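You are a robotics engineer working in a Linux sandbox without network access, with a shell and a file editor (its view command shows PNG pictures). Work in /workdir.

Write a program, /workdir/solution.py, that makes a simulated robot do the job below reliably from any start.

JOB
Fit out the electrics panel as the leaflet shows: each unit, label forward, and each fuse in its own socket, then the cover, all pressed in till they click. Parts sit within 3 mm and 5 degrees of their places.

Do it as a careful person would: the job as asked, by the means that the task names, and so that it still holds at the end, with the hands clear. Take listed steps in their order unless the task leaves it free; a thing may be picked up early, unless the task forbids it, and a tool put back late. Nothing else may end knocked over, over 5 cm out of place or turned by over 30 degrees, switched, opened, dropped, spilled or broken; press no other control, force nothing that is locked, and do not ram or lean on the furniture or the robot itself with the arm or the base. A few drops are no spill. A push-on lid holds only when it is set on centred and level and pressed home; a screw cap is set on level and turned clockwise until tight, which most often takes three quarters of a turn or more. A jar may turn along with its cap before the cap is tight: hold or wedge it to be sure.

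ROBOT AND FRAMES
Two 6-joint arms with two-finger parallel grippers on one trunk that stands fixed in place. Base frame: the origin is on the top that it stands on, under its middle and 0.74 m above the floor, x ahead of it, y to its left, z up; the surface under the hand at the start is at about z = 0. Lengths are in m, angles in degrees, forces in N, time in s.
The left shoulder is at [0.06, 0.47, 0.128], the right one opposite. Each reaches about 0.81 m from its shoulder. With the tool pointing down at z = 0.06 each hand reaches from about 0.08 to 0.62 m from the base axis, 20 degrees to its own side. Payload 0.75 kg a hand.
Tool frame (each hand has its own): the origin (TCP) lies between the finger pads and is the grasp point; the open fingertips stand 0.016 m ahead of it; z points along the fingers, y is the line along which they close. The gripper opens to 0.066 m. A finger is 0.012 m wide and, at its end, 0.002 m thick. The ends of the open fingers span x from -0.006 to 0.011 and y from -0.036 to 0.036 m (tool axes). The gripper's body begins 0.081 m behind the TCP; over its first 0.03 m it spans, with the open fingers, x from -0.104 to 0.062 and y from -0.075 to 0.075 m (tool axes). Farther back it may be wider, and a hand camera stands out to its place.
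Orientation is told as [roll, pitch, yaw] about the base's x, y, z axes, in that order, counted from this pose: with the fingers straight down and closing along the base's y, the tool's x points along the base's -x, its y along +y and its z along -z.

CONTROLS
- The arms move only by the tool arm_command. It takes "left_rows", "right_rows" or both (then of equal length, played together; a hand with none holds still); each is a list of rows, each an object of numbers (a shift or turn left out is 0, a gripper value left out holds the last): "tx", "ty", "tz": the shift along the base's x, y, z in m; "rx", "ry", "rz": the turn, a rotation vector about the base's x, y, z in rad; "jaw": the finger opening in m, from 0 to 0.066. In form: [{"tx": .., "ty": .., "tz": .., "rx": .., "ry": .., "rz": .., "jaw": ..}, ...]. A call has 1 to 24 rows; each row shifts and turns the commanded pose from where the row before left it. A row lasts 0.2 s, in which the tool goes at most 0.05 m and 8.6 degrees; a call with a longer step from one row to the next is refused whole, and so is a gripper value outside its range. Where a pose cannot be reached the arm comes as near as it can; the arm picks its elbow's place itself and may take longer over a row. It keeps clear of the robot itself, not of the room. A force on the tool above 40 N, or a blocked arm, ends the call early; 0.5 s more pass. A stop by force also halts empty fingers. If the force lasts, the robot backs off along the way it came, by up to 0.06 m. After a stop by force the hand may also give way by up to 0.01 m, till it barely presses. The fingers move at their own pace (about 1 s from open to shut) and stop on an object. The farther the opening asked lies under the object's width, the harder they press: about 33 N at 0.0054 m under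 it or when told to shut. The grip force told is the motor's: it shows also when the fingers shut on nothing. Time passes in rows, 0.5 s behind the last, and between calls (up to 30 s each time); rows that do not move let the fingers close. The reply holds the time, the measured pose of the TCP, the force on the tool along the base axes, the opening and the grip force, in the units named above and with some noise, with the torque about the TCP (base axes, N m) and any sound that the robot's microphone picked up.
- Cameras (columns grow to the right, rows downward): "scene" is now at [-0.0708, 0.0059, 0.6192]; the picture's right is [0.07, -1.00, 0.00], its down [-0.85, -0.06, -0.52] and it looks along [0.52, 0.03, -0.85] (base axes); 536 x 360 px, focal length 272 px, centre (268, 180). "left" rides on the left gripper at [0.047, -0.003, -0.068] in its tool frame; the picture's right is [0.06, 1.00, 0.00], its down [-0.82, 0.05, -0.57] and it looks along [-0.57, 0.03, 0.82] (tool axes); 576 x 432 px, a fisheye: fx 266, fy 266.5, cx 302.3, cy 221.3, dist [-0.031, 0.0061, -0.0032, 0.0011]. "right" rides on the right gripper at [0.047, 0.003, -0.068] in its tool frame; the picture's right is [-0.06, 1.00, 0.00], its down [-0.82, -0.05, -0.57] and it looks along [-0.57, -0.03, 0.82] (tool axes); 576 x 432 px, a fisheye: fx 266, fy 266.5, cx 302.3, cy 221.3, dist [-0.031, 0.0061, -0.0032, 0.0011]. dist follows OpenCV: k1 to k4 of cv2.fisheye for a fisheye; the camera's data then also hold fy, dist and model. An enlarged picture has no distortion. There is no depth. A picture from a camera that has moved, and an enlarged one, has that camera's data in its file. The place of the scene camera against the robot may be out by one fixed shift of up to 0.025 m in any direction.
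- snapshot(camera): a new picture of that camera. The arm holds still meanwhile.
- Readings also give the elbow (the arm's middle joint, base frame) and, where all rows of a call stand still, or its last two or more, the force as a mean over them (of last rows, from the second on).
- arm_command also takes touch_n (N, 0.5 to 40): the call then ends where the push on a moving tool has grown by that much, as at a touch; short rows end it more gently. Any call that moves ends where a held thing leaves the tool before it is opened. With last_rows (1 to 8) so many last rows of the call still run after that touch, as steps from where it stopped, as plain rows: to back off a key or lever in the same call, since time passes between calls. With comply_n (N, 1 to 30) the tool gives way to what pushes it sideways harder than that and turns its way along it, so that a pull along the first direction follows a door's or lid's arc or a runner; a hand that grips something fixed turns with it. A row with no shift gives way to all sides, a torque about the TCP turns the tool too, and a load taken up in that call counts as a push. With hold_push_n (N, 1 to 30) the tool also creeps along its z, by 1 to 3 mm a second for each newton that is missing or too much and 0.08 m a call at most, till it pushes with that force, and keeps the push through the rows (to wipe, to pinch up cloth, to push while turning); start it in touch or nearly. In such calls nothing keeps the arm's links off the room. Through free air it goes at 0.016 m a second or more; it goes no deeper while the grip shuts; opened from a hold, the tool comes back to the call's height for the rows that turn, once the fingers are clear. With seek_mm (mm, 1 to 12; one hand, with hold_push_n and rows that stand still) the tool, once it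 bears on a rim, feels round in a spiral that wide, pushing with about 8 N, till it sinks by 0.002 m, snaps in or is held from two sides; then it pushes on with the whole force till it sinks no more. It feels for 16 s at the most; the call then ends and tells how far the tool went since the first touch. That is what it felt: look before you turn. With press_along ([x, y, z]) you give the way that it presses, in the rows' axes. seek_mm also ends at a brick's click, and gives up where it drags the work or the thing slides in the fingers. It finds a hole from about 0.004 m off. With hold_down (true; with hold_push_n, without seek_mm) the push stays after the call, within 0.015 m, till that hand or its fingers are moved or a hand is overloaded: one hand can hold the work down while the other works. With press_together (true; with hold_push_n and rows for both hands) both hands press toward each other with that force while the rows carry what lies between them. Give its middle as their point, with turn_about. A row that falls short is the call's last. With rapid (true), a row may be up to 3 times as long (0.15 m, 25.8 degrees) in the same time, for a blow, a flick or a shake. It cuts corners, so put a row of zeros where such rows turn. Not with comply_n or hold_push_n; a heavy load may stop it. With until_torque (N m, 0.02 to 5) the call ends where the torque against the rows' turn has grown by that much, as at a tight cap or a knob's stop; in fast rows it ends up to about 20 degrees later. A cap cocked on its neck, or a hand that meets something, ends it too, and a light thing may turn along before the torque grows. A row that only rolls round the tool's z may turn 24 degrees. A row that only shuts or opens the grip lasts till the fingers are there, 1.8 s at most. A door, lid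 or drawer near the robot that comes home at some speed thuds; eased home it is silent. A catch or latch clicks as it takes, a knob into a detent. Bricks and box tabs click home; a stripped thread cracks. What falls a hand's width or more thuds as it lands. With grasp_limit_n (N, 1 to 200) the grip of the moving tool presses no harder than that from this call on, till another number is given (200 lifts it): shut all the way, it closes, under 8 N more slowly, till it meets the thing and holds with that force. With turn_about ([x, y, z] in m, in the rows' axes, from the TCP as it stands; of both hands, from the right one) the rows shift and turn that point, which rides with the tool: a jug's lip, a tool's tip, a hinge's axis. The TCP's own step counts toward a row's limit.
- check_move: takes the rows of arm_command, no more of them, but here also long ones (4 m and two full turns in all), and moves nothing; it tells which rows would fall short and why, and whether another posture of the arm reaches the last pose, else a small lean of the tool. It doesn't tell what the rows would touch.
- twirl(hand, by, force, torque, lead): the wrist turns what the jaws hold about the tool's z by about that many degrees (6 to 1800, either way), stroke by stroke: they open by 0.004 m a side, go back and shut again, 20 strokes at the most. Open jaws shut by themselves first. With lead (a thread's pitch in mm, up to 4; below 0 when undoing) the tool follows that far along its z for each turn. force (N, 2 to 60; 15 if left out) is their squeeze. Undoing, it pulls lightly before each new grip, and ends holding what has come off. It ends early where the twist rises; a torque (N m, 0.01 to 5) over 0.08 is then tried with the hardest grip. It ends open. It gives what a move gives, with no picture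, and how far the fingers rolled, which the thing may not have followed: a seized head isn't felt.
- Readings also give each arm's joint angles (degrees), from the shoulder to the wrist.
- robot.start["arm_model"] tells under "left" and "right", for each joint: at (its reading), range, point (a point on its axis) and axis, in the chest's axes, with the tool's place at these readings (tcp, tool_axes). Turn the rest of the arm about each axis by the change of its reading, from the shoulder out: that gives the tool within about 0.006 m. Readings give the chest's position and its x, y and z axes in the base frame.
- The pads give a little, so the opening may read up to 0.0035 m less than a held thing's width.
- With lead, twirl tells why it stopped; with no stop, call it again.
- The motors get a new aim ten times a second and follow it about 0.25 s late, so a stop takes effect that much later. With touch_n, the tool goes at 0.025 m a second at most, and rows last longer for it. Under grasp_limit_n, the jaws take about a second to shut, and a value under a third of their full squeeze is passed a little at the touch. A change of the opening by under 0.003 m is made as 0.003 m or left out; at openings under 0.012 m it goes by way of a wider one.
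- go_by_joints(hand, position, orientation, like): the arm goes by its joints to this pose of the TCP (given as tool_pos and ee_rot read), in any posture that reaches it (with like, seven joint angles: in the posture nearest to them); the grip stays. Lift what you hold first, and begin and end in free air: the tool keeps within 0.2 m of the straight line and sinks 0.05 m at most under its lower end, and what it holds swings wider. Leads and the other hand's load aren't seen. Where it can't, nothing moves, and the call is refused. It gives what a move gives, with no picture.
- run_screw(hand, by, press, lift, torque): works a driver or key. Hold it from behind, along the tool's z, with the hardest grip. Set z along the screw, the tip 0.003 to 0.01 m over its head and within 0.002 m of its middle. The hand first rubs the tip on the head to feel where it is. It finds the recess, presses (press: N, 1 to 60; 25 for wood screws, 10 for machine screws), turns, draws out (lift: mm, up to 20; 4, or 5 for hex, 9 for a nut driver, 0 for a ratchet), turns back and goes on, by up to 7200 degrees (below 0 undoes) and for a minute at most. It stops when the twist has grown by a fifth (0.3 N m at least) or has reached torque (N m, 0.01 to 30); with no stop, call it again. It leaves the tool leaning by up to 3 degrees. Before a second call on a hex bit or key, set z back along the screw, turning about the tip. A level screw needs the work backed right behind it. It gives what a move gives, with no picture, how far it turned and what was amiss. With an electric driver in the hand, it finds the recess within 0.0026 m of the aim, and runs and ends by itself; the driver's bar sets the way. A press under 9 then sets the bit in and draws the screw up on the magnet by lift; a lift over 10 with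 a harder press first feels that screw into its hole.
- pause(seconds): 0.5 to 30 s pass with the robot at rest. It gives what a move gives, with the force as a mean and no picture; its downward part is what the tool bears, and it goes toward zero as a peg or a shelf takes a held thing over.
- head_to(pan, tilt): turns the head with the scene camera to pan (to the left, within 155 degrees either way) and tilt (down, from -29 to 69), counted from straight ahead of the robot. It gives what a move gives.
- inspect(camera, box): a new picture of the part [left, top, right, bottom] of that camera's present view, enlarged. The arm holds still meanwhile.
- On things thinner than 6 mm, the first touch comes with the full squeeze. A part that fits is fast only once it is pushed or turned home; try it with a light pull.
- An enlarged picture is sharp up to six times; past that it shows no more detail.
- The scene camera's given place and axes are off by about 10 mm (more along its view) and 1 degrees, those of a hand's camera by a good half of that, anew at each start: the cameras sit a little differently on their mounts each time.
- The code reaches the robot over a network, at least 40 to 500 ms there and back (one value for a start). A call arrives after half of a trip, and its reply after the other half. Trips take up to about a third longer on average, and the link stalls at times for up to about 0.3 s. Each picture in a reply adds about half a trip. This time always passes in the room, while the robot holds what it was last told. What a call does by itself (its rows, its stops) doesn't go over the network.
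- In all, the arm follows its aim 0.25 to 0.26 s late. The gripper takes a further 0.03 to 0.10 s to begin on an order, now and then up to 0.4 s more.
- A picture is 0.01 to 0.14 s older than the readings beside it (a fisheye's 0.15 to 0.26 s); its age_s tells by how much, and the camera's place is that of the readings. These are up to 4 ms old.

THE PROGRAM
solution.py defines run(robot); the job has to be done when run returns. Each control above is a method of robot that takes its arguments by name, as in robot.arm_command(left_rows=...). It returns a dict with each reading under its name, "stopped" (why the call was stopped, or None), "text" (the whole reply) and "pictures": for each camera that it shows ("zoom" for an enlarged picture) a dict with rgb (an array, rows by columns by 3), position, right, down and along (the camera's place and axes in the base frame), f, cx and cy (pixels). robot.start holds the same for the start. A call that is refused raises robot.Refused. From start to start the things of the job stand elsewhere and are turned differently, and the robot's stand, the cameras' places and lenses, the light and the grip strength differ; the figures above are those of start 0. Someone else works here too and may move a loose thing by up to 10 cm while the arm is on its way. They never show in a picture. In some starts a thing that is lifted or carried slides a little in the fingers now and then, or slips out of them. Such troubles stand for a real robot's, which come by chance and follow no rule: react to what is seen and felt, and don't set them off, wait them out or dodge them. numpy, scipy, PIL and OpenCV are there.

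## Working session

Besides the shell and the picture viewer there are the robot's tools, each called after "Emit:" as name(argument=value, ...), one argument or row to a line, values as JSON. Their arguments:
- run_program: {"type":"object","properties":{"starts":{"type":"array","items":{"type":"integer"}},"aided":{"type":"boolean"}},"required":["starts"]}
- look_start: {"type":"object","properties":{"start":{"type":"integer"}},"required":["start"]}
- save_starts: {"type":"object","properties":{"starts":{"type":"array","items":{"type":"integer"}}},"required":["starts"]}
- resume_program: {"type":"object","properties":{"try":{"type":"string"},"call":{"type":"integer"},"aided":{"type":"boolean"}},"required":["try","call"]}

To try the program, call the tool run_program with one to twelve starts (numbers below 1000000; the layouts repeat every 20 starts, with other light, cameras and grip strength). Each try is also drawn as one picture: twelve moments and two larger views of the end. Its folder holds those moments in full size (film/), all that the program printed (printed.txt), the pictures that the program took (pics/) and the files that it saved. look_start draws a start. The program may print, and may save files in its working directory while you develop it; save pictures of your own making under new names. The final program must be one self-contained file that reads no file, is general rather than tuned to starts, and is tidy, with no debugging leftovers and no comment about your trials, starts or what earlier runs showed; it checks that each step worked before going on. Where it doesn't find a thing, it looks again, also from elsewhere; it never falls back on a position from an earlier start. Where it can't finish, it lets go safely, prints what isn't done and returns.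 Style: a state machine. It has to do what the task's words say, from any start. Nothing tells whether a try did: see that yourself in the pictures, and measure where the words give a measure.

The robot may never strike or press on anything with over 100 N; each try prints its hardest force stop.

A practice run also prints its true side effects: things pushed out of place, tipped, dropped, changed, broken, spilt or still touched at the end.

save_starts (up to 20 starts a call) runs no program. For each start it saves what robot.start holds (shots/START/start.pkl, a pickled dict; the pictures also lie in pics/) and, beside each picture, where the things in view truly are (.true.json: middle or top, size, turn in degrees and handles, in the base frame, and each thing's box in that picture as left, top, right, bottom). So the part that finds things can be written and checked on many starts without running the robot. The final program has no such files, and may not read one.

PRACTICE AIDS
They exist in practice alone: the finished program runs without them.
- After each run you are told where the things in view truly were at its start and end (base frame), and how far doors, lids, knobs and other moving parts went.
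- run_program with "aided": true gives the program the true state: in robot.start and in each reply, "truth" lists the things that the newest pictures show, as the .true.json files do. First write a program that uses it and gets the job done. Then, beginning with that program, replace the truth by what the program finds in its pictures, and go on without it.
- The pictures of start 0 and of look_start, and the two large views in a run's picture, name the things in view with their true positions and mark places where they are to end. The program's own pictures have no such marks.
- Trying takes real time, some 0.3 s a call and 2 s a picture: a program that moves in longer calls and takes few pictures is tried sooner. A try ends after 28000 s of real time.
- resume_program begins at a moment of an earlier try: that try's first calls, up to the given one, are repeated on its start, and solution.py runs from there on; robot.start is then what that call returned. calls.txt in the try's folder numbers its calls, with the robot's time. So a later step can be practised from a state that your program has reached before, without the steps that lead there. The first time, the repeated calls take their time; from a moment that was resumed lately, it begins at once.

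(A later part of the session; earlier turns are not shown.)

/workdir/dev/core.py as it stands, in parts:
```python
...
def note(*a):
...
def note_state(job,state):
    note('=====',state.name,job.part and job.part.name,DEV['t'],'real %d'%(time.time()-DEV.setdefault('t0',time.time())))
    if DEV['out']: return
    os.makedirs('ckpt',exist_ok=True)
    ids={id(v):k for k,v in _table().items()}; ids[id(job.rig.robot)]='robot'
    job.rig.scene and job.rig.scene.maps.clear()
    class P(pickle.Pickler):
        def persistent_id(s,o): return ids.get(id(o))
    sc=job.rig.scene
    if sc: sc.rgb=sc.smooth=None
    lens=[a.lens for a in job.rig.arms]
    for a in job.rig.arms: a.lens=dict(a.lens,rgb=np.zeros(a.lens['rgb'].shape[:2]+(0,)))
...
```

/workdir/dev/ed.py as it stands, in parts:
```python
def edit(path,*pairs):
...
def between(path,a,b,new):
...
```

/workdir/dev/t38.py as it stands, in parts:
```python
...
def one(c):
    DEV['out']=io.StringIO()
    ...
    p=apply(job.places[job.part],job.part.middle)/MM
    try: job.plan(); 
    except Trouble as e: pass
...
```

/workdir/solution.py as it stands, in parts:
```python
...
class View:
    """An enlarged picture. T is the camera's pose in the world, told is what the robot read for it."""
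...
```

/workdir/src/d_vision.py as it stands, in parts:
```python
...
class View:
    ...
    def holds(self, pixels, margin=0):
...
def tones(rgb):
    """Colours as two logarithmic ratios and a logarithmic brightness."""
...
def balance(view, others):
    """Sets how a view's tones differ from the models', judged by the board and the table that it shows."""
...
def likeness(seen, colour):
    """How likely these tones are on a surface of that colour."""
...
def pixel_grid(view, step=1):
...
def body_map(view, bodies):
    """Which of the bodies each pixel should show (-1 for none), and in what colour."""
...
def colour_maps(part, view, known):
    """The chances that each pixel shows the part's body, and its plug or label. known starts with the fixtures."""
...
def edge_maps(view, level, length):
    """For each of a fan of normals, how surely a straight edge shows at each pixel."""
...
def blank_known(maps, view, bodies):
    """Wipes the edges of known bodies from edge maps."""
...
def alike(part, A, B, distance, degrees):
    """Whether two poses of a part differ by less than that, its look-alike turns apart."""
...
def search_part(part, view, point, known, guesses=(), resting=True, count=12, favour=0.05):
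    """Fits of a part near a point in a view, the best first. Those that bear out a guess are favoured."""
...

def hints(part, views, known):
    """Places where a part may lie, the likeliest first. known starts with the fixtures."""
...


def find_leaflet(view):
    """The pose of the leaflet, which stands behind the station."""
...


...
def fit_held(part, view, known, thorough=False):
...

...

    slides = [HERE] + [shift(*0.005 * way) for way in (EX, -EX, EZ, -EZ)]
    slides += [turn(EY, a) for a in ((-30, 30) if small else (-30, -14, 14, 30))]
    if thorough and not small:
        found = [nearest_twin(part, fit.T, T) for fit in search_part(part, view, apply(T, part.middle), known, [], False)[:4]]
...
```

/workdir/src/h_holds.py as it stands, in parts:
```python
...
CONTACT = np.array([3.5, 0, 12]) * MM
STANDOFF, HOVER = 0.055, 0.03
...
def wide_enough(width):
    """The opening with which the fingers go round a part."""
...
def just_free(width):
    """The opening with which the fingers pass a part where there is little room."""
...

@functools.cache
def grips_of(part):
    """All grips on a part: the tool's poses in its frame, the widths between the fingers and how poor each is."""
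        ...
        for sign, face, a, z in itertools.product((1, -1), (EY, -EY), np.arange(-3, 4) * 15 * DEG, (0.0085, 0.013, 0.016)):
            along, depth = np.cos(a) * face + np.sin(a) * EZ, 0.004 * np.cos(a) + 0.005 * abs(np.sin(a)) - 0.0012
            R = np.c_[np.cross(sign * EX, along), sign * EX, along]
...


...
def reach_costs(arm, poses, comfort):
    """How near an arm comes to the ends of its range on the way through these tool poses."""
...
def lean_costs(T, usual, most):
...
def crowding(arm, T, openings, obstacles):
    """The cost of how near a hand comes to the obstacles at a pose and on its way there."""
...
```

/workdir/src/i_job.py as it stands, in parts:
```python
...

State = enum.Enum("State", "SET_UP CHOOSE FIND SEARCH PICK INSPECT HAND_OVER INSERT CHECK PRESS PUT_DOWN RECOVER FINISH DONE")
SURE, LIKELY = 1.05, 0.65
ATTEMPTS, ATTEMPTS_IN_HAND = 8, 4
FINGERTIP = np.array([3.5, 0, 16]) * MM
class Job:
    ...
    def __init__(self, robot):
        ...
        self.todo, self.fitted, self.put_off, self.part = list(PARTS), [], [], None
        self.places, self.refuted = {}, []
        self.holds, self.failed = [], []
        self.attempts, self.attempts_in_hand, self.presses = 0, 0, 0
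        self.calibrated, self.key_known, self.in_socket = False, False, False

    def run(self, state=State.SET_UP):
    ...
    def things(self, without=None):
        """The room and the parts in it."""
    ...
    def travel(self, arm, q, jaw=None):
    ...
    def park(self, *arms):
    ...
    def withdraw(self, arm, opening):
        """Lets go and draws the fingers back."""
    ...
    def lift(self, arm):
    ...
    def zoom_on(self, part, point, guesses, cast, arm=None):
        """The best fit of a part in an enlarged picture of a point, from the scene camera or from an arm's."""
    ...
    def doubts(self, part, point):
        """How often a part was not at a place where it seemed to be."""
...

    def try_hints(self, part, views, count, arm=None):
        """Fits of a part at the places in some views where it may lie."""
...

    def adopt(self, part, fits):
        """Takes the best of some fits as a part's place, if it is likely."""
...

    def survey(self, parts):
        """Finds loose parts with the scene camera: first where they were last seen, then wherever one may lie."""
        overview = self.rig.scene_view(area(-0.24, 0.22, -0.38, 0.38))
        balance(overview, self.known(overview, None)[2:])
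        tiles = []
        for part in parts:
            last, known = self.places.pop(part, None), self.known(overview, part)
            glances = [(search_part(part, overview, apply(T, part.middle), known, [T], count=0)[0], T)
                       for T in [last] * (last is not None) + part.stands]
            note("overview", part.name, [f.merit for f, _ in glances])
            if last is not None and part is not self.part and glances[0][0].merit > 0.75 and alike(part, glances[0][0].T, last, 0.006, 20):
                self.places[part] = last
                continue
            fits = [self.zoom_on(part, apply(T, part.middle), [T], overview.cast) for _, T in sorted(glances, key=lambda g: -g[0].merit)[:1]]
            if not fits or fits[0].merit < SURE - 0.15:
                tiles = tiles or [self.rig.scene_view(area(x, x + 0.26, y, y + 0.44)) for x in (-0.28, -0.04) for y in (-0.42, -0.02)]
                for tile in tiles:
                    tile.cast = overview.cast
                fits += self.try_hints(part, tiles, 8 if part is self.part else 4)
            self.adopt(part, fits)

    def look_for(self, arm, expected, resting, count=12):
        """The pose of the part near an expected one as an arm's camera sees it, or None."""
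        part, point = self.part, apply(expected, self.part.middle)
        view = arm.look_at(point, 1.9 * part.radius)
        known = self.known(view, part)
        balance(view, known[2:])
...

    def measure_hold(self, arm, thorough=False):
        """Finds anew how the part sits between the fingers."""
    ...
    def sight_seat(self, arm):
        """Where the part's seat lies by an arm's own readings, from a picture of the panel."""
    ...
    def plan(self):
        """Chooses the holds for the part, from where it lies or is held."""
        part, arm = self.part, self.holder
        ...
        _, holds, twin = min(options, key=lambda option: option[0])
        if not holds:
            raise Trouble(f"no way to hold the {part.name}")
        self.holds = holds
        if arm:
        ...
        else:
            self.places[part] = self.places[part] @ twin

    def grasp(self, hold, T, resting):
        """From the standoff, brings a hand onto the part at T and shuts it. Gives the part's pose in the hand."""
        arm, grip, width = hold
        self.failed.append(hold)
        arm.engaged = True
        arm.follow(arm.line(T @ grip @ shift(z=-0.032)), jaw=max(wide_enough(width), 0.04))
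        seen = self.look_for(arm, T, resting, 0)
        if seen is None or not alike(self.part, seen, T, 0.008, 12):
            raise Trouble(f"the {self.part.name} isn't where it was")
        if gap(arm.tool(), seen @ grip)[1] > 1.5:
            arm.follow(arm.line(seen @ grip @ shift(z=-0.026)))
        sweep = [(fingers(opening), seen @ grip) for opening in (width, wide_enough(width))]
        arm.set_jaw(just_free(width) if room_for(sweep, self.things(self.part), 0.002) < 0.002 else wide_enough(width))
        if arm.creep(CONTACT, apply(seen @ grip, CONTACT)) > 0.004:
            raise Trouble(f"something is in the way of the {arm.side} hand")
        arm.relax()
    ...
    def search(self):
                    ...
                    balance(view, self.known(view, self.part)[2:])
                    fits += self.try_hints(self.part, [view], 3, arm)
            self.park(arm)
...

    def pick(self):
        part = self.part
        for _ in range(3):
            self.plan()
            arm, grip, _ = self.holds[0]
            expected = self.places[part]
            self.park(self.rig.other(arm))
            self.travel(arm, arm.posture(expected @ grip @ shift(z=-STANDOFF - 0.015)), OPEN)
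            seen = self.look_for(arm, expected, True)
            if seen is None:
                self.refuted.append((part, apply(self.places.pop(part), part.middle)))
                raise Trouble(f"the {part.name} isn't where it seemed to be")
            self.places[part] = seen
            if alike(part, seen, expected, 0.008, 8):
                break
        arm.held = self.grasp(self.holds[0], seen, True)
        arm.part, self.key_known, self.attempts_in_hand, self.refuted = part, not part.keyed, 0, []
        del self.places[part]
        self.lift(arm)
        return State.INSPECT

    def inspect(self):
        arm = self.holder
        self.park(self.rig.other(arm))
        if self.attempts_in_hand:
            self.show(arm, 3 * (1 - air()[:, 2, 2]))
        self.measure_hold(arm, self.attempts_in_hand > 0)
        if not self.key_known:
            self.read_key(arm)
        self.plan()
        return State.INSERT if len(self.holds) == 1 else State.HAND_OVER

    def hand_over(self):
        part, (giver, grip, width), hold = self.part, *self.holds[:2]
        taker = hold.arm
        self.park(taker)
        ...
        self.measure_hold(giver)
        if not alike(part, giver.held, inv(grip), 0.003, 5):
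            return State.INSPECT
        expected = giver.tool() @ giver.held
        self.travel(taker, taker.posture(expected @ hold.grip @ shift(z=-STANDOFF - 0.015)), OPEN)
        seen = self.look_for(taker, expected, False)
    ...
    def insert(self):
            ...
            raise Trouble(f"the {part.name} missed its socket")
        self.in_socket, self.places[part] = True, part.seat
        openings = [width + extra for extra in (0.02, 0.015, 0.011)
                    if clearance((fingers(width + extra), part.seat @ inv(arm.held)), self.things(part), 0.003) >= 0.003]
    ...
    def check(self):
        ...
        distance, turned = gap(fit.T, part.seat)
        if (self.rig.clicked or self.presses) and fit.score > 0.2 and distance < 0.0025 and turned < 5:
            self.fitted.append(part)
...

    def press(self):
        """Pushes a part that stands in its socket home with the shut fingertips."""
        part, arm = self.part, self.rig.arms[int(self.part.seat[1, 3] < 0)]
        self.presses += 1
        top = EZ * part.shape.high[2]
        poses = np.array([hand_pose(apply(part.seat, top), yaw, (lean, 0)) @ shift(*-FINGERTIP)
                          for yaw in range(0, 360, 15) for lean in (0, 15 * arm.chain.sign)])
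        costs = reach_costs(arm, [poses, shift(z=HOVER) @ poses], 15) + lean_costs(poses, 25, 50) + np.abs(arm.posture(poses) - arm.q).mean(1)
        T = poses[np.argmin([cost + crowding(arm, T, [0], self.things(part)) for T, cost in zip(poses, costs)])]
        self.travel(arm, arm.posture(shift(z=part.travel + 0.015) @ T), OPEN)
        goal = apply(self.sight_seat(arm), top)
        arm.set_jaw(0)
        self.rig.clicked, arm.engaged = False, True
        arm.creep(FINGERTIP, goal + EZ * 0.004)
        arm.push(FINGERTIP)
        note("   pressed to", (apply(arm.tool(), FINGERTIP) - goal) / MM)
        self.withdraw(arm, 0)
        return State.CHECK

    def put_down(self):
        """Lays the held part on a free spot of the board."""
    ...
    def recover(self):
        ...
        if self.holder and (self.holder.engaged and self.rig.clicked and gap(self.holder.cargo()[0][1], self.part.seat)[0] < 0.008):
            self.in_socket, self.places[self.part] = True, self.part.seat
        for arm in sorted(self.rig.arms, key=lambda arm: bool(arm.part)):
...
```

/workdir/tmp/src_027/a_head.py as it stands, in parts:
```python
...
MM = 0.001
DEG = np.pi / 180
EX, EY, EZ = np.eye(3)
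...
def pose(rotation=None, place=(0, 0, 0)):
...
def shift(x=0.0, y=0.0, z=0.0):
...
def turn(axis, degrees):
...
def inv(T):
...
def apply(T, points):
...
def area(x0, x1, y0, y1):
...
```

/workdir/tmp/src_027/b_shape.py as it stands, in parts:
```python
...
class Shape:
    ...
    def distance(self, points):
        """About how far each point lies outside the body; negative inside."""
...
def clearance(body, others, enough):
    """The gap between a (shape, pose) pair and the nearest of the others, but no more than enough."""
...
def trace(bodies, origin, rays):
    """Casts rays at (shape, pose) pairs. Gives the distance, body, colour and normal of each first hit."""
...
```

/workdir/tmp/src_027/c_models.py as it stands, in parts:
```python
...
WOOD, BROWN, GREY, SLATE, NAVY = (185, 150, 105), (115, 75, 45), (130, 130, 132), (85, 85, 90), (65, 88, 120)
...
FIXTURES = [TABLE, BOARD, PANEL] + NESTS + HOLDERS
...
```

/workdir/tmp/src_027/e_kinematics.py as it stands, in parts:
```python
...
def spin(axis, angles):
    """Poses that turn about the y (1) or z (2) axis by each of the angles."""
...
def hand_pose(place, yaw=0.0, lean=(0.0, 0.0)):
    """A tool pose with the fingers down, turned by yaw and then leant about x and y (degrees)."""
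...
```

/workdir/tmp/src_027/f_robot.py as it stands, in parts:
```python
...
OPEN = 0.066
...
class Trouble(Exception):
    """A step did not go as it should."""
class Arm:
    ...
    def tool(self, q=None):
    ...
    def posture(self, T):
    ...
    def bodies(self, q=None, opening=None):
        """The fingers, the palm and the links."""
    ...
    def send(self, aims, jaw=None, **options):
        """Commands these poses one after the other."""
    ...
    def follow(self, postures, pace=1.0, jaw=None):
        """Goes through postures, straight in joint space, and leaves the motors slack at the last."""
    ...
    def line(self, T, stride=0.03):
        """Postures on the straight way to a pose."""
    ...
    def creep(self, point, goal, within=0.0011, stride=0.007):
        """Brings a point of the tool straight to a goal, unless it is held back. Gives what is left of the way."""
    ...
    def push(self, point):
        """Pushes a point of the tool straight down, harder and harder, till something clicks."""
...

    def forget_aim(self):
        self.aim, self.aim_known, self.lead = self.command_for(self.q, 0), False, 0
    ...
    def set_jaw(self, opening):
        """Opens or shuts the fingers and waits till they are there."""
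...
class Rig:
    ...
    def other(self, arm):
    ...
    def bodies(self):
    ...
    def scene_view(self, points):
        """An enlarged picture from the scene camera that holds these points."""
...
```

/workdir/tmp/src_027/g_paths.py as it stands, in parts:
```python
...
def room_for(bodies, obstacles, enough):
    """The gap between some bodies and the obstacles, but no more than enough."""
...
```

```bash
cd /workdir/dev; python - <<'E'
from ed import *
edit('d_vision.py',
 '''    slides += [turn(EY, a) for a in ((-30, 30) if small else (-30, -14, 14, 30))]
''','''    slides += [turn(EY, a) for a in (-30, -14, 14, 30) if thorough or not small]
''')
between('d_vision.py','def hints(','def find_leaflet','''def peaks(part, view, cue):
    """The places where a cue in a view is strongest over an area of a part's size, each after its strength."""
    rays = view.rays(pixel_grid(view, 3))
    places = view.T[:3, 3] + rays * (0.02 - view.T[2, 3]) / rays[..., 2:]
    size = 0.4 * part.radius * view.f / np.linalg.norm(places[len(places) // 2].mean(0) - view.T[:3, 3])
    cue = cv2.GaussianBlur(cue.astype(np.float32), (0, 0), size)[::3, ::3]
    top = (cue >= cv2.dilate(cue, np.ones((5, 5), np.uint8))) & (cue > 0.01)
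    return list(zip(cue[top], places[top]))


def strongest(part, found):
    """The places of some peaks that lie at the station, the strongest first."""
    chosen = []
    for _, place in sorted(found, key=lambda f: -f[0])[:80]:
        if -0.32 < place[0] < 0.26 and abs(place[1]) < 0.46 and all(np.linalg.norm(place - other) > 0.5 * part.radius for other in chosen):
            chosen.append(place)
    return chosen


def hints(part, views, known):
    """Places where a part may lie, judged by its colour. known starts with the fixtures."""
    found = []
    for view in views:
        which = body_map(view, known)[0]
        body, pale = colour_maps(part, view, known)
        free = np.select([which == 2, (which >= 0) & (which < len(FIXTURES))], [0.15, 1.0])
        if part.keyed:
            edges = cv2.blur(blank_known(edge_maps(view, 2.0, 3), view, known).max(0), (5, 5))
            table = cv2.dilate((which == 0).astype(np.uint8), np.ones((7, 7), np.uint8)) * likeness(tones(GREY), part.colour)
            body = body * (1 - table + 4 * np.maximum(edges - 0.1, 0)) + pale * edges
        found += peaks(part, view, free * body)
    return strongest(part, found)


def changes(part, view, before, arms):
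    """Places where something has changed since an earlier view of the same scene, the arms apart."""
    change = tones(view.smooth) - tones(before.smooth)
    change = np.linalg.norm(change - np.median(change, (0, 1)), axis=2)
    free = cv2.erode((body_map(view, arms)[0] < 0).astype(np.uint8), np.ones((25, 25), np.uint8))
    return strongest(part, peaks(part, view, free * np.clip(change - 0.05, 0, 0.3)))


''')
edit('h_holds.py','''@functools.cache
def air():''','''def top_of(part, T):
    """The point on a resting part that lies straight over the middle of its body."""
    above = apply(T, EZ * part.heights.mean()) + EZ
    return above - EZ * trace([(part.shape, T)], above, -EZ[None])[0]


def way_out(part, T, obstacles):
    """The level shift that takes a resting part, with the least hindrance, to where there is most room round it."""
    ways = spin(2, np.arange(24) * 15 * DEG)[:, :3, 0]
    foot = np.r_[apply(T, part.middle)[:2], apply(T, part.shape.corners)[:, 2].min() + 0.004]
    around = np.vstack([foot + ways * (part.radius + margin) for margin in (0.005, 0.02, 0.04)])

    def hindrance(way):
        blocked = -min(clearance((part.shape, shift(*way * k + 0.002 * EZ) @ T), obstacles, 0) for k in (0.3, 0.6, 1))
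        crowded = np.min([shape.distance(apply(inv(P), around + way)) for shape, P in obstacles], 0) < 0
        return blocked / 0.005 + crowded.mean() + abs(foot[0] + way[0] + 0.05)

    return min(0.035 * ways, key=hindrance)


@functools.cache
def air():''')
edit('i_job.py',
 '''SEARCH PICK INSPECT''','''SEARCH PICK DRAG INSPECT''',
 '''State = enum.Enum("State", "SET_UP CHOOSE FIND SEARCH PICK DRAG INSPECT HAND_OVER INSERT CHECK PRESS PUT_DOWN RECOVER FINISH DONE")''',
 '''State = enum.Enum("State", "SET_UP CHOOSE FIND SEARCH PICK DRAG INSPECT HAND_OVER INSERT CHECK PRESS PUT_DOWN RECOVER FINISH DONE")''',
 '''        self.places, self.refuted = {}, []
''','''        self.places, self.refuted = {}, []
        self.overview, self.before = None, None
''',
 '''        self.calibrated, self.key_known, self.in_socket = False, False, False
''','''        self.calibrated, self.key_known, self.in_socket, self.home = False, False, False, False
''')
between('i_job.py','    def try_hints(','    def adopt(','''    def try_spots(self, part, spots, cast, arm=None):
        """Fits of a part at places where it may lie, up to the first that is sure."""
        fits = []
        for point in sorted(spots, key=lambda p: self.doubts(part, p)):
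            fits.append(self.zoom_on(part, point, [], cast, arm))
            if fits[-1].merit > SURE:
                break
        return fits

''')
between('i_job.py','    def survey(','    def look_for(','''    def survey(self, parts):
        """Finds loose parts with the scene camera: first where they were last seen, then wherever one may lie."""
        overview = self.overview = self.rig.scene_view(area(-0.24, 0.22, -0.38, 0.38))
        balance(overview, self.known(overview, None)[2:])
        tiles = []
        for part in parts:
            last, known = self.places.pop(part, None), self.known(overview, part)
            glances = [(search_part(part, overview, apply(T, part.middle), known, [T], count=0)[0], T)
                       for T in [last] * (last is not None) + part.stands]
            note("overview", part.name, [f.merit for f, _ in glances])
            if last is not None and part is not self.part and glances[0][0].merit > 0.75 and alike(part, glances[0][0].T, last, 0.006, 20):
                self.places[part] = last
                continue
            fits = [self.zoom_on(part, apply(T, part.middle), [T], overview.cast) for _, T in sorted(glances, key=lambda g: -g[0].merit)[:1]]
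            if all(fit.merit < SURE - 0.15 for fit in fits):
                tiles = tiles or [self.rig.scene_view(area(x, x + 0.26, y, y + 0.44)) for x in (-0.28, -0.04) for y in (-0.42, -0.02)]
                for tile in tiles:
                    tile.cast = overview.cast
                spots = hints(part, tiles, known)[:8 if part is self.part else 4]
                if part is self.part and self.before:
                    spots[1:1] = changes(part, overview, self.before, self.rig.bodies())[:3]
                    note("changes", spots[1:4])
                fits += self.try_spots(part, spots, overview.cast)
            self.adopt(part, fits)

''')
edit('i_job.py',
 '''fits += self.try_hints(self.part, [view], 3, arm)''',
 '''fits += self.try_spots(self.part, hints(self.part, [view], self.known(view, self.part))[:3], view.cast, arm)''',
 '''    def measure_hold(self, arm, thorough=False):''','''    def look_closely(self, arm, T):
        """Brings a hand to a standoff from a pose and finds the resting part anew from there."""
        self.park(self.rig.other(arm))
        self.travel(arm, arm.posture(T @ shift(z=-STANDOFF - 0.015)), OPEN)
        seen = self.look_for(arm, self.places[self.part], True)
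        if seen is None:
            self.refute(f"the {self.part.name} isn't where it seemed to be")
        self.places[self.part] = seen
        return seen

    def refute(self, reason):
        """Gives up the place where the part seemed to lie."""
        self.refuted.append((self.part, apply(self.places.pop(self.part), self.part.middle)))
        raise Trouble(reason)

    def measure_hold(self, arm, thorough=False):''',
 '''        """Chooses the holds for the part, from where it lies or is held."""''',
 '''        """Chooses the holds for the part, from where it lies or is held. True if there are any."""''',
 '''        if not holds:
            raise Trouble(f"no way to hold the {part.name}")
''','''        if not holds:
            return False
''',
 '''            self.places[part] = self.places[part] @ twin

''','''            self.places[part] = self.places[part] @ twin
        return True

    def fingertip_pose(self, point, way):
        """The arm and the pose that suit best to set the shut fingertips on a point and move them by a way."""
        poses = np.array([hand_pose(point, yaw, lean) @ shift(*-FINGERTIP)
                          for yaw in range(0, 360, 15) for lean in ((0, 0), (15, 0), (-15, 0), (0, 15), (0, -15))])
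        options = []
        for arm in self.rig.arms:
            costs = reach_costs(arm, [poses, poses @ shift(z=-STANDOFF), shift(*way) @ poses], 15) + lean_costs(poses, 25, 50)
            costs += np.abs(arm.posture(poses) - arm.q).mean(1)
            options += [(cost + max(crowding(arm, P, [0], self.things(self.part)) for P in (T, shift(*way) @ T)), arm, T)
                        for cost, T in zip(costs, poses) if cost < costs.min() + 3]
        cost, arm, T = min(options, key=lambda option: option[0], default=(np.inf, None, None))
        return (arm, T) if np.isfinite(cost) else (None, None)

''',
 '''        arm.set_jaw(just_free(width) if room_for(sweep, self.things(self.part), 0.002) < 0.002 else wide_enough(width))
        if arm.creep(CONTACT, apply(seen @ grip, CONTACT)) > 0.004:''',
 '''        arm.set_jaw(just_free(width) if room_for(sweep, self.things(self.part), 0.003) < 0.003 else wide_enough(width))
        flat = resting and self.part.stands and abs(seen[2, 1]) > 0.9
        if arm.creep(CONTACT, apply(seen @ grip, CONTACT) - 0.002 * EZ * bool(flat)) > 0.004:''')
between('i_job.py','    def pick(self):','    def inspect(','''    def pick(self):
        part = self.part
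        for _ in range(3):
            if not self.plan():
                return State.DRAG
            arm, grip, _ = self.holds[0]
            expected = self.places[part]
            if alike(part, self.look_closely(arm, expected @ grip), expected, 0.008, 8):
                break
        arm.held = self.grasp(self.holds[0], self.places[part], True)
        arm.part, self.key_known, self.attempts_in_hand = part, not part.keyed, 0
        self.refuted, self.before = [], self.overview
        del self.places[part]
        self.lift(arm)
        return State.INSPECT

    def drag(self):
        """Slides a part that can't be taken where it lies to a freer spot, with the shut fingertips on its top."""
        part, way = self.part, way_out(self.part, self.places[self.part], self.things(self.part))
        arm, T = self.fingertip_pose(top_of(part, self.places[part]), way)
        if not arm:
            self.refute(f"the {part.name} is out of reach")
        top = top_of(part, self.look_closely(arm, T))
        note("drag", arm.side, top / MM, way / MM)
        arm.set_jaw(0)
        arm.engaged = True
        arm.follow(arm.line(pose(T[:3, :3], top + 0.014 * EZ) @ shift(*-FINGERTIP)), 0.6)
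        arm.creep(FINGERTIP, top - 0.001 * EZ)
        arm.wipe(way)
        note("   dragged", (apply(arm.tool(), FINGERTIP) - top) / MM, arm.force)
        self.withdraw(arm, 0)
        self.attempts += 1
        return State.RECOVER

''')
edit('i_job.py','''        self.plan()
        return State.INSERT if''','''        if not self.plan():
            raise Trouble(f"no way to bring the {self.part.name} to its socket")
        return State.INSERT if''',
 '''        if not alike(part, giver.held, inv(grip), 0.003, 5):
            return State.INSPECT
''','''        if not alike(part, giver.held, inv(grip), 0.003, 5):
            self.attempts += 1
            return State.INSPECT if self.attempts < ATTEMPTS else State.RECOVER
''',
 '''        self.in_socket, self.places[part] = True, part.seat
        openings''','''        self.in_socket, self.home, self.places[part] = True, self.rig.clicked, part.seat
        openings''',
 '''if (self.rig.clicked or self.presses) and fit.score''','''if self.home and fit.score''',
 '''            self.in_socket, self.places[self.part] = True, self.part.seat''','''            self.in_socket, self.home, self.places[self.part] = True, True, self.part.seat''')
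between('i_job.py','    def press(self):','    def put_down(','''    def press(self):
        """Pushes a part that stands in its socket home with the shut fingertips."""
        part, top = self.part, EZ * self.part.shape.high[2]
        self.presses += 1
        arm, T = self.fingertip_pose(apply(part.seat, top), part.travel * EZ)
        if not arm:
            raise Trouble(f"no way to press the {part.name}")
        self.travel(arm, arm.posture(shift(z=part.travel + 0.015) @ T), OPEN)
        goal = apply(self.sight_seat(arm), top)
        arm.set_jaw(0)
        self.rig.clicked, arm.engaged = False, True
        arm.creep(FINGERTIP, goal + EZ * 0.004)
        arm.push(FINGERTIP)
        note("   pressed to", (apply(arm.tool(), FINGERTIP) - goal) / MM)
        self.home = self.rig.clicked or apply(arm.tool(), FINGERTIP)[2] < goal[2] + 0.0025
        self.withdraw(arm, 0)
        return State.CHECK

''')
edit('f_robot.py','''    def forget_aim(self):''','''    def wipe(self, way):
        """Moves the tool by a level way while it bears lightly on what lies below."""
        step = way @ self.rig.base[:3, :3]
        self.send([shift(*step * k) @ self.aim for k in np.linspace(0, 1, 12)], hold_push_n=3, press_along=[0, 0, -1])
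        self.forget_aim()

    def forget_aim(self):''')
edit('h_holds.py','0.005 * abs(np.sin(a)) - 0.0012','0.005 * abs(np.sin(a)) - 0.0005')
E
cd ..; sed -i 's/job.rig.scene and job.rig.scene.maps.clear()/[v and v.maps.clear() for v in (job.rig.scene,job.overview,job.before)]/' dev/core.py
sed -i 's/    job,state,d=U(open(path,.rb.)).load(); DEV.update(d); return job,State\[state\]/    job,state,d=U(open(path,"rb")).load(); DEV.update(d); [job.__dict__.setdefault(k,None) for k in ("overview","before","home")]; return job,State[state]/' dev/core.py
cat dev/devsol.py; cat >> dev/t38.py <<'E'
E
sed -i 's/    try: job.plan(); /    try:\n        if not job.plan():\n            way=way_out(job.part,job.places[job.part],job.things(job.part)); arm,T=job.fingertip_pose(top_of(job.part,job.places[job.part]),way); print("   drag",way\/MM,arm and arm.side,arm and T[:3,2])/' dev/t38.py; export OMP_NUM_THREADS=1 OPENBLAS_NUM_THREADS=1;  python dev/t38.py 0/433 0/485 0/532 10/557 10/719 12/426 12/428 12/567 14/848 18/358 19/454 19/557 14/197 2>&1 | tail -20 | cut -c1-220; du -sh runs tmp; df -h . | tail -1
```

```text
import sys; sys.path.insert(0,'/workdir/dev')
import core
def run(robot):
    try:
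        cfg={}; exec(open('/workdir/tmp/cfg.py').read(),vars(core),cfg)
        if cfg.get('resume'): job,state=core.load_job('/workdir/runs/'+cfg['resume'],robot)
        else: job,state=core.Job(robot),core.State.SET_UP
        if 'edit' in cfg: state=cfg['edit'](job,state) or state
        job.run(state)
    except Exception:
        import traceback; core.note(traceback.format_exc()); print(traceback.format_exc()[-600:])
0/433 FIND 0.3445 red fuse [-100.  -15.   13.] 3s use 6.08 319 1.24 -0.03 [1.76 0.01] ((right [0 -0.97 0.26] [-1 -0 -0] [0 4.66 8.50]) (left [0 0 -1] [0 -1 0] [0 0 15]))
   drag [-30.31  17.5    0.  ] right [ 0.  0. -1.]
0/485 FIND 0.3445 blue fuse [-148.  -22.    6.] 3s NONE
0/532 FIND 0.3445 yellow fuse [-22. -57.  54.] 4s w fuse 9.59 502 1.43 -0.03 [1.76 0.01] ((left [0 0.97 -0.26] [1 0 0] [0 -4.66 8.50]) (right [0 0 -1] [0 -1 0] [0 0 15]))
10/557 PICK 0.2945 red fuse [-24.  -6.  57.] 4s use 9.79 642 1.98 -0.03 [1.50 0.01] ((left [0 1 0] [1 0 0] [0 -3.50 13]) (right [0 0 -1] [0 1 0] [0 0 15]))
   drag [35.  0.  0.] right [ 0.  0. -1.]
12/426 FIND 0.2945 red fuse [ -82. -176.   22.] 3s NONE
   drag [33.81  9.06  0.  ] right [ 0.  0. -1.]
12/428 FIND 0.2945 red fuse [ -83. -183.   12.] 2s NONE
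10/719 PICK 0.2945 blue fuse [-28. -15.  62.] 6s fuse 8.62 212 0.84 5.49 [2.29] ((right [0 0.71 -0.71] [-1 -0 -0] [0 -5.86 16]))
14/848 FIND 0.2945 yellow fuse [-34. -91.  38.] 3s w fuse 6.79 158 1.05 0.88 [1.50 0.01] ((right [0 1 0] [1 0 0] [0 -3.50 8.50]) (left [0.26 0 -0.97] [0 1 0] [0 0 15]))
12/567 FIND 0.2945 yellow fuse [ -42. -125.   16.] 4s w fuse 8.18 530 1.13 1.13 [1.50 0.01] ((right [0 1 0] [-1 -0 -0] [0 -3.50 8.50]) (left [0 0 -1] [0 -1 0] [0 0 15]))
19/454 FIND 0.3445 red fuse [  -0. -145.   17.] 3s use 11.33 548 3.18 -0.03 [1.76 0.01] ((right [0 0.97 -0.26] [1 0 0] [0 -4.66 8.50]) (left [0 0 -1] [0 -1 0] [0 0 15]))
19/557 PICK 0.3445 yellow fuse [ -75. -195.   22.] 5s w fuse 10.43 544 1.72 2.48 [2.29 0.01] ((right [0 0.71 0.71] [1 0 0] [0 -5.86 8.50]) (left [0.26 0 -0.97] [0 1 0] [0 0 15]))
18/358 FIND 0.2945 red fuse [-158.  -55.   10.] 10s use 7.78 808 0.61 -0.03 [0.01 1.51] ((left [0.26 0 0.97] [0 -1 0] [0 0 11]) (right [0 -0 -1] [-1 0 0] [0 0 15]))
   drag [ 30.31 -17.5    0.  ] None None
14/197 FIND 0.2945 voltage regulator [-283.  -24.   23.] 3s NONE
5.8G	runs
104M	tmp
/dev/vda        252G  7.4G   74G  10% /
```

```bash
cd /workdir; cat >> dev/core.py <<'E'
def _get(s):
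    d=dict(s.__dict__,smooth=None,maps={})
    if d['rgb'] is not None: d['rgb']=cv2.imencode('.jpg',np.clip(d['rgb'],0,255).astype(np.uint8),[1,97])[1]
    return d
def _set(s,d):
    s.__dict__.update(d)
    if s.rgb is not None: s.rgb=cv2.imdecode(s.rgb,1).astype(np.float32); s.smooth=cv2.GaussianBlur(s.rgb,(0,0),0.7)
View.__getstate__,View.__setstate__=_get,_set
E
cp dev/devsol.py solution.py
sed 's/SEED/1/; s/P_FUSE/1.0/; s/P_OTHER/0.0/; s/    note(.INJECT.,str(plan))/    job.todo=[p for p in PARTS if p.stands]; note("INJECT",str(plan))/' dev/cfg_drop.py > tmp/cfg.py; head -8 tmp/cfg.py; python dev/build.py tmp/x.py
```

```text
def edit(job,state):
    seed=int(abs(sum(job.rig.robot.start['left_tool_pos']+job.rig.robot.start['right_tool_pos']))*1e4)+1
    rs=np.random.default_rng(seed); plan={}
    for p in PARTS:
        if rs.random()<(1.0 if p.stands else 0.0): plan[p.name]=[0 if rs.random()<0.55 else int(rs.integers(1,2 if p.stands or p.clear else 4)),rs.uniform(0.45,1)]
    job.todo=[p for p in PARTS if p.stands]; note("INJECT",str(plan))
    orig=Arm.follow
    def follow(self,postures,pace=1.0,jaw=None):
unused def set_up; unused def choose; unused def find; unused def search; unused def pick; unused def drag; unused def inspect; unused def hand_over; unused def press; unused def put_down; unused def recover; unused def finish; 2181 lines
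```

Emit:
run_program(
  starts=[0,3,6,10,12,15,18],
  aided=true,
)

```text
start 0: the program ran to its end; ended at 1001 s after 384 calls; force stops 0; side effects: none; picture: runs/029_start0/film.png
truly, at the start (base frame, m): ignition unit middle [0.422, -0.261, 0.026], turned 123.0 degrees; voltage regulator middle [0.215, -0.098, 0.026], turned 97.0 degrees; starter relay middle [0.207, 0.067, 0.028], turned -159.0 degrees; flasher relay middle [0.282, -0.262, 0.029], turned 155.0 degrees; red fuse middle [0.264, -0.16, 0.029], turned -90.0 degrees; blue fuse middle [0.329, 0.165, 0.029], turned -90.0 degrees; yellow fuse middle [0.264, -0.205, 0.029], turned -90.0 degrees; fuse cover middle [0.241, 0.252, 0.026], turned -76.0 degrees; electrics panel middle [0.345, 0.0, 0.034], turned -90.0 degrees; electrics board middle [0.344, 0.0, 0.014], turned -90.0 degrees; electrics leaflet middle [0.611, -0.107, 0.133], turned -90.0 degrees
truly, at the end (base frame, m): ignition unit middle [0.422, -0.261, 0.026], turned 123.0 degrees; voltage regulator middle [0.212, -0.107, 0.026], turned 126.0 degrees; starter relay middle [0.207, 0.067, 0.028], turned -159.0 degrees; flasher relay middle [0.278, -0.26, 0.029], turned 155.0 degrees; red fuse middle [0.246, -0.149, 0.024], turned 137.0 degrees; blue fuse middle [0.322, -0.036, 0.055], turned -90.0 degrees; yellow fuse middle [0.322, -0.062, 0.055], turned -89.0 degrees; fuse cover middle [0.241, 0.252, 0.026], turned -76.0 degrees
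pick: injected drop
pick: something is in the way of the left hand
pick: something is in the way of the right hand
pick: something is in the way of the right hand
pick: something is in the way of the left hand
pick: injected drop
pick: something is in the way of the left hand
pick: something is in the way of the right hand
pick: something is in the way of the right hand
pick: something is in the way of the left hand
pick: the red fuse isn't where it was
pick: something is in the way of the left hand
pick: the red fuse isn't where it was
pick: injected drop
Not done: ignition unit, voltage regulator, starter relay, flasher relay, red fuse, fuse cover

start 3: the program ran to its end; ended at 501 s after 283 calls; force stops 0; side effects: none; picture: runs/029_start3/film.png
truly, at the start (base frame, m): ignition unit middle [0.304, -0.298, 0.026], turned -119.0 degrees; voltage regulator middle [0.424, 0.124, 0.026], turned -180.0 degrees; starter relay middle [0.419, 0.045, 0.028], turned -125.0 degrees; flasher relay middle [0.451, -0.124, 0.015], turned 1.0 degrees; red fuse middle [0.214, -0.16, 0.029], turned -90.0 degrees; blue fuse middle [0.279, 0.165, 0.029], turned -90.0 degrees; yellow fuse middle [0.214, -0.205, 0.029], turned -90.0 degrees; fuse cover middle [0.376, 0.292, 0.026], turned -87.0 degrees; electrics panel middle [0.295, 0.0, 0.034], turned -90.0 degrees; electrics board middle [0.294, 0.0, 0.014], turned -90.0 degrees; electrics leaflet middle [0.564, 0.0, 0.133], turned -90.0 degrees
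truly, at the end (base frame, m): ignition unit middle [0.304, -0.298, 0.026], turned -119.0 degrees; voltage regulator middle [0.424, 0.124, 0.026], turned -180.0 degrees; starter relay middle [0.419, 0.045, 0.028], turned -125.0 degrees; flasher relay middle [0.451, -0.124, 0.015], turned 1.0 degrees; red fuse middle [0.273, -0.01, 0.055], turned 90.0 degrees; blue fuse middle [0.273, -0.036, 0.056], turned 90.0 degrees; yellow fuse middle [0.273, -0.062, 0.055], turned 91.0 degrees; fuse cover middle [0.376, 0.292, 0.026], turned -86.0 degrees
insert: injected drop
pick: injected drop
pick: injected drop
Not done: ignition unit, voltage regulator, starter relay, flasher relay, fuse cover

start 6: the program ran to its end; ended at 475 s after 267 calls; force stops 0; side effects: none; picture: runs/029_start6/film.png
truly, at the start (base frame, m): ignition unit middle [0.454, -0.201, 0.026], turned 178.0 degrees; voltage regulator middle [0.418, 0.313, 0.021], turned -73.0 degrees; starter relay middle [0.456, 0.238, 0.028], turned 54.0 degrees; flasher relay middle [0.447, -0.279, 0.029], turned 78.0 degrees; red fuse middle [0.264, -0.16, 0.029], turned -90.0 degrees; blue fuse middle [0.329, 0.165, 0.029], turned -90.0 degrees; yellow fuse middle [0.264, -0.205, 0.029], turned -90.0 degrees; fuse cover middle [0.249, 0.278, 0.026], turned 135.0 degrees; electrics panel middle [0.345, 0.0, 0.034], turned -90.0 degrees; electrics board middle [0.344, 0.0, 0.014], turned -90.0 degrees; electrics leaflet middle [0.621, 0.064, 0.133], turned -92.0 degrees
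truly, at the end (base frame, m): ignition unit middle [0.454, -0.201, 0.026], turned 178.0 degrees; voltage regulator middle [0.418, 0.313, 0.021], turned -74.0 degrees; starter relay middle [0.456, 0.237, 0.028], turned 54.0 degrees; flasher relay middle [0.448, -0.277, 0.029], turned 78.0 degrees; red fuse middle [0.323, -0.011, 0.055], turned -91.0 degrees; blue fuse middle [0.323, -0.036, 0.055], turned 91.0 degrees; yellow fuse middle [0.322, -0.062, 0.056], turned -89.0 degrees; fuse cover middle [0.249, 0.278, 0.026], turned 135.0 degrees
pick: injected drop
pick: injected drop
pick: injected drop
Not done: ignition unit, voltage regulator, starter relay, flasher relay, fuse cover

start 10: the program ran to its end; ended at 640 s after 355 calls; force stops 0; side effects: none; picture: runs/029_start10/film.png
truly, at the start (base frame, m): ignition unit middle [0.138, -0.026, 0.022], turned -62.0 degrees; voltage regulator middle [0.416, 0.257, 0.026], turned 94.0 degrees; starter relay middle [0.294, 0.287, 0.028], turned 89.0 degrees; flasher relay middle [0.395, -0.116, 0.029], turned -85.0 degrees; red fuse middle [0.214, -0.16, 0.029], turned -90.0 degrees; blue fuse middle [0.279, 0.165, 0.029], turned -90.0 degrees; yellow fuse middle [0.214, -0.205, 0.029], turned -90.0 degrees; fuse cover middle [0.145, 0.189, 0.024], turned 51.0 degrees; electrics panel middle [0.295, 0.0, 0.034], turned -90.0 degrees; electrics board middle [0.294, 0.0, 0.014], turned -90.0 degrees; electrics leaflet middle [0.572, -0.017, 0.133], turned -87.0 degrees
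truly, at the end (base frame, m): ignition unit middle [0.138, -0.026, 0.022], turned -63.0 degrees; voltage regulator middle [0.416, 0.256, 0.026], turned 94.0 degrees; starter relay middle [0.295, 0.287, 0.028], turned 89.0 degrees; flasher relay middle [0.395, -0.114, 0.029], turned 95.0 degrees; red fuse middle [0.273, -0.01, 0.055], turned 90.0 degrees; blue fuse middle [0.273, -0.036, 0.055], turned -90.0 degrees; yellow fuse middle [0.272, -0.062, 0.056], turned -90.0 degrees; fuse cover middle [0.145, 0.189, 0.024], turned 51.0 degrees
insert: injected drop
hand_over: the red fuse isn't where it was
hand_over: something is in the way of the left hand
hand_over: the fingers missed the red fuse
pick: injected drop
pick: injected drop
pick: the yellow fuse isn't where it was
hand_over: something is in the way of the left hand
Not done: ignition unit, voltage regulator, starter relay, flasher relay, fuse cover

start 12: the program ran to its end; ended at 1446 s after 675 calls; force stops 0; side effects: none; picture: runs/029_start12/film.png
truly, at the start (base frame, m): ignition unit middle [0.197, -0.294, 0.026], turned -46.0 degrees; voltage regulator middle [0.42, -0.051, 0.026], turned -138.0 degrees; starter relay middle [0.422, 0.086, 0.028], turned -56.0 degrees; flasher relay middle [0.385, -0.173, 0.029], turned -106.0 degrees; red fuse middle [0.214, -0.16, 0.029], turned -90.0 degrees; blue fuse middle [0.279, 0.165, 0.029], turned -90.0 degrees; yellow fuse middle [0.214, -0.205, 0.029], turned -90.0 degrees; fuse cover middle [0.19, 0.25, 0.026], turned -126.0 degrees; electrics panel middle [0.295, 0.0, 0.034], turned -90.0 degrees; electrics board middle [0.294, 0.0, 0.014], turned -90.0 degrees
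truly, at the end (base frame, m): ignition unit middle [0.198, -0.293, 0.026], turned -46.0 degrees; voltage regulator middle [0.42, -0.05, 0.026], turned -138.0 degrees; starter relay middle [0.422, 0.086, 0.028], turned -56.0 degrees; flasher relay middle [0.386, -0.169, 0.029], turned 74.0 degrees; red fuse middle [0.273, -0.009, 0.055], turned 90.0 degrees; blue fuse middle [0.272, -0.035, 0.055], turned 90.0 degrees; yellow fuse middle [0.273, -0.061, 0.055], turned -90.0 degrees; fuse cover middle [0.19, 0.25, 0.026], turned -126.0 degrees
insert: injected drop
hand_over: the fingers missed the red fuse
hand_over: the fingers missed the red fuse
insert: injected drop
pick: something is in the way of the right hand
check: the blue fuse doesn't sit right
pick: something is in the way of the right hand
pick: something is in the way of the right hand
pick: injected drop
Not done: ignition unit, voltage regulator, starter relay, flasher relay, fuse cover

start 15: the program ran to its end; ended at 469 s after 263 calls; force stops 0; side effects: none; picture: runs/029_start15/film.png
truly, at the start (base frame, m): ignition unit middle [0.137, -0.039, 0.021], turned -13.0 degrees; voltage regulator middle [0.18, 0.089, 0.026], turned -129.0 degrees; starter relay middle [0.4, 0.224, 0.028], turned -148.0 degrees; flasher relay middle [0.449, -0.143, 0.015], turned -2.0 degrees; red fuse middle [0.214, -0.16, 0.029], turned -90.0 degrees; blue fuse middle [0.279, 0.165, 0.029], turned -90.0 degrees; yellow fuse middle [0.214, -0.205, 0.029], turned -90.0 degrees; fuse cover middle [0.145, 0.214, 0.024], turned 129.0 degrees; electrics panel middle [0.295, 0.0, 0.034], turned -90.0 degrees; electrics board middle [0.294, 0.0, 0.014], turned -90.0 degrees; electrics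 leaflet middle [0.57, 0.024, 0.133], turned -89.0 degrees
truly, at the end (base frame, m): ignition unit middle [0.137, -0.039, 0.021], turned -12.0 degrees; voltage regulator middle [0.18, 0.089, 0.026], turned -129.0 degrees; starter relay middle [0.4, 0.224, 0.028], turned -148.0 degrees; flasher relay middle [0.449, -0.143, 0.015], turned -2.0 degrees; red fuse middle [0.273, -0.01, 0.055], turned -90.0 degrees; blue fuse middle [0.273, -0.036, 0.055], turned 90.0 degrees; yellow fuse middle [0.273, -0.062, 0.055], turned 90.0 degrees; fuse cover middle [0.145, 0.214, 0.024], turned 129.0 degrees
pick: injected drop
pick: injected drop
pick: injected drop
Not done: ignition unit, voltage regulator, starter relay, flasher relay, fuse cover

start 18: the program ran to its end; ended at 1100 s after 555 calls; force stops 0; side effects: none; picture: runs/029_start18/film.png
truly, at the start (base frame, m): ignition unit middle [0.169, -0.29, 0.026], turned 13.0 degrees; voltage regulator middle [0.168, 0.04, 0.026], turned 153.0 degrees; starter relay middle [0.291, 0.282, 0.028], turned 10.0 degrees; flasher relay middle [0.096, -0.153, 0.015], turned -175.0 degrees; red fuse middle [0.214, -0.16, 0.029], turned -90.0 degrees; blue fuse middle [0.279, 0.165, 0.029], turned -90.0 degrees; yellow fuse middle [0.214, -0.205, 0.029], turned -90.0 degrees; fuse cover middle [0.169, 0.161, 0.026], turned -86.0 degrees; electrics panel middle [0.295, 0.0, 0.034], turned -90.0 degrees; electrics board middle [0.294, 0.0, 0.014], turned -90.0 degrees; electrics leaflet middle [0.557, -0.11, 0.133], turned -89.0 degrees
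truly, at the end (base frame, m): ignition unit middle [0.169, -0.29, 0.026], turned 13.0 degrees; voltage regulator middle [0.168, 0.04, 0.026], turned 153.0 degrees; starter relay middle [0.291, 0.282, 0.028], turned 10.0 degrees; flasher relay middle [0.096, -0.153, 0.015], turned -175.0 degrees; red fuse middle [0.272, -0.01, 0.055], turned -90.0 degrees; blue fuse middle [0.272, -0.036, 0.055], turned -90.0 degrees; yellow fuse middle [0.272, -0.062, 0.055], turned -90.0 degrees; fuse cover middle [0.169, 0.161, 0.026], turned -86.0 degrees
insert: injected drop
check: the red fuse doesn't sit right
pick: injected drop
insert: injected drop
Not done: ignition unit, voltage regulator, starter relay, flasher relay, fuse cover
```

```bash
cd /workdir; ls; wc -l src/*.py; cat dev/rep.sh; ls runs | tail -20
```

```text
__pycache__
dev
mont.py
pics
runs
shots
solution.py
src
start0
tmp
   105 src/a_head.py
   117 src/b_shape.py
    79 src/c_models.py
    68 src/c_parts.py
   639 src/d_vision.py
    75 src/e_kinematics.py
   303 src/f_robot.py
    52 src/g_paths.py
   220 src/h_holds.py
   565 src/i_job.py
  2223 total
#!/bin/bash
# short report of runs: troubles, odd texts, presses, searches
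for d in runs/$1_start*; do
  echo "## $d: $(tail -1 $d/printed.txt | cut -c1-150) | $(grep '=====' $d/log.txt | tail -1 | cut -c1-70)"
  grep -E "TROUBLE|Traceback|Error|===== (PRESS|SEARCH|PUT_DOWN)|INJECT|heard: (pop|thud)|touched|in\? False" $d/log.txt | cut -c1-${2:-140} | head -${3:-14}
done
026_start3
026_start5
026_start7
026_start8
027_start0
027_start10
027_start12
027_start14
027_start18
027_start19
027_start9
028_start201
028_start214
029_start0
029_start10
029_start12
029_start15
029_start18
029_start3
029_start6
```

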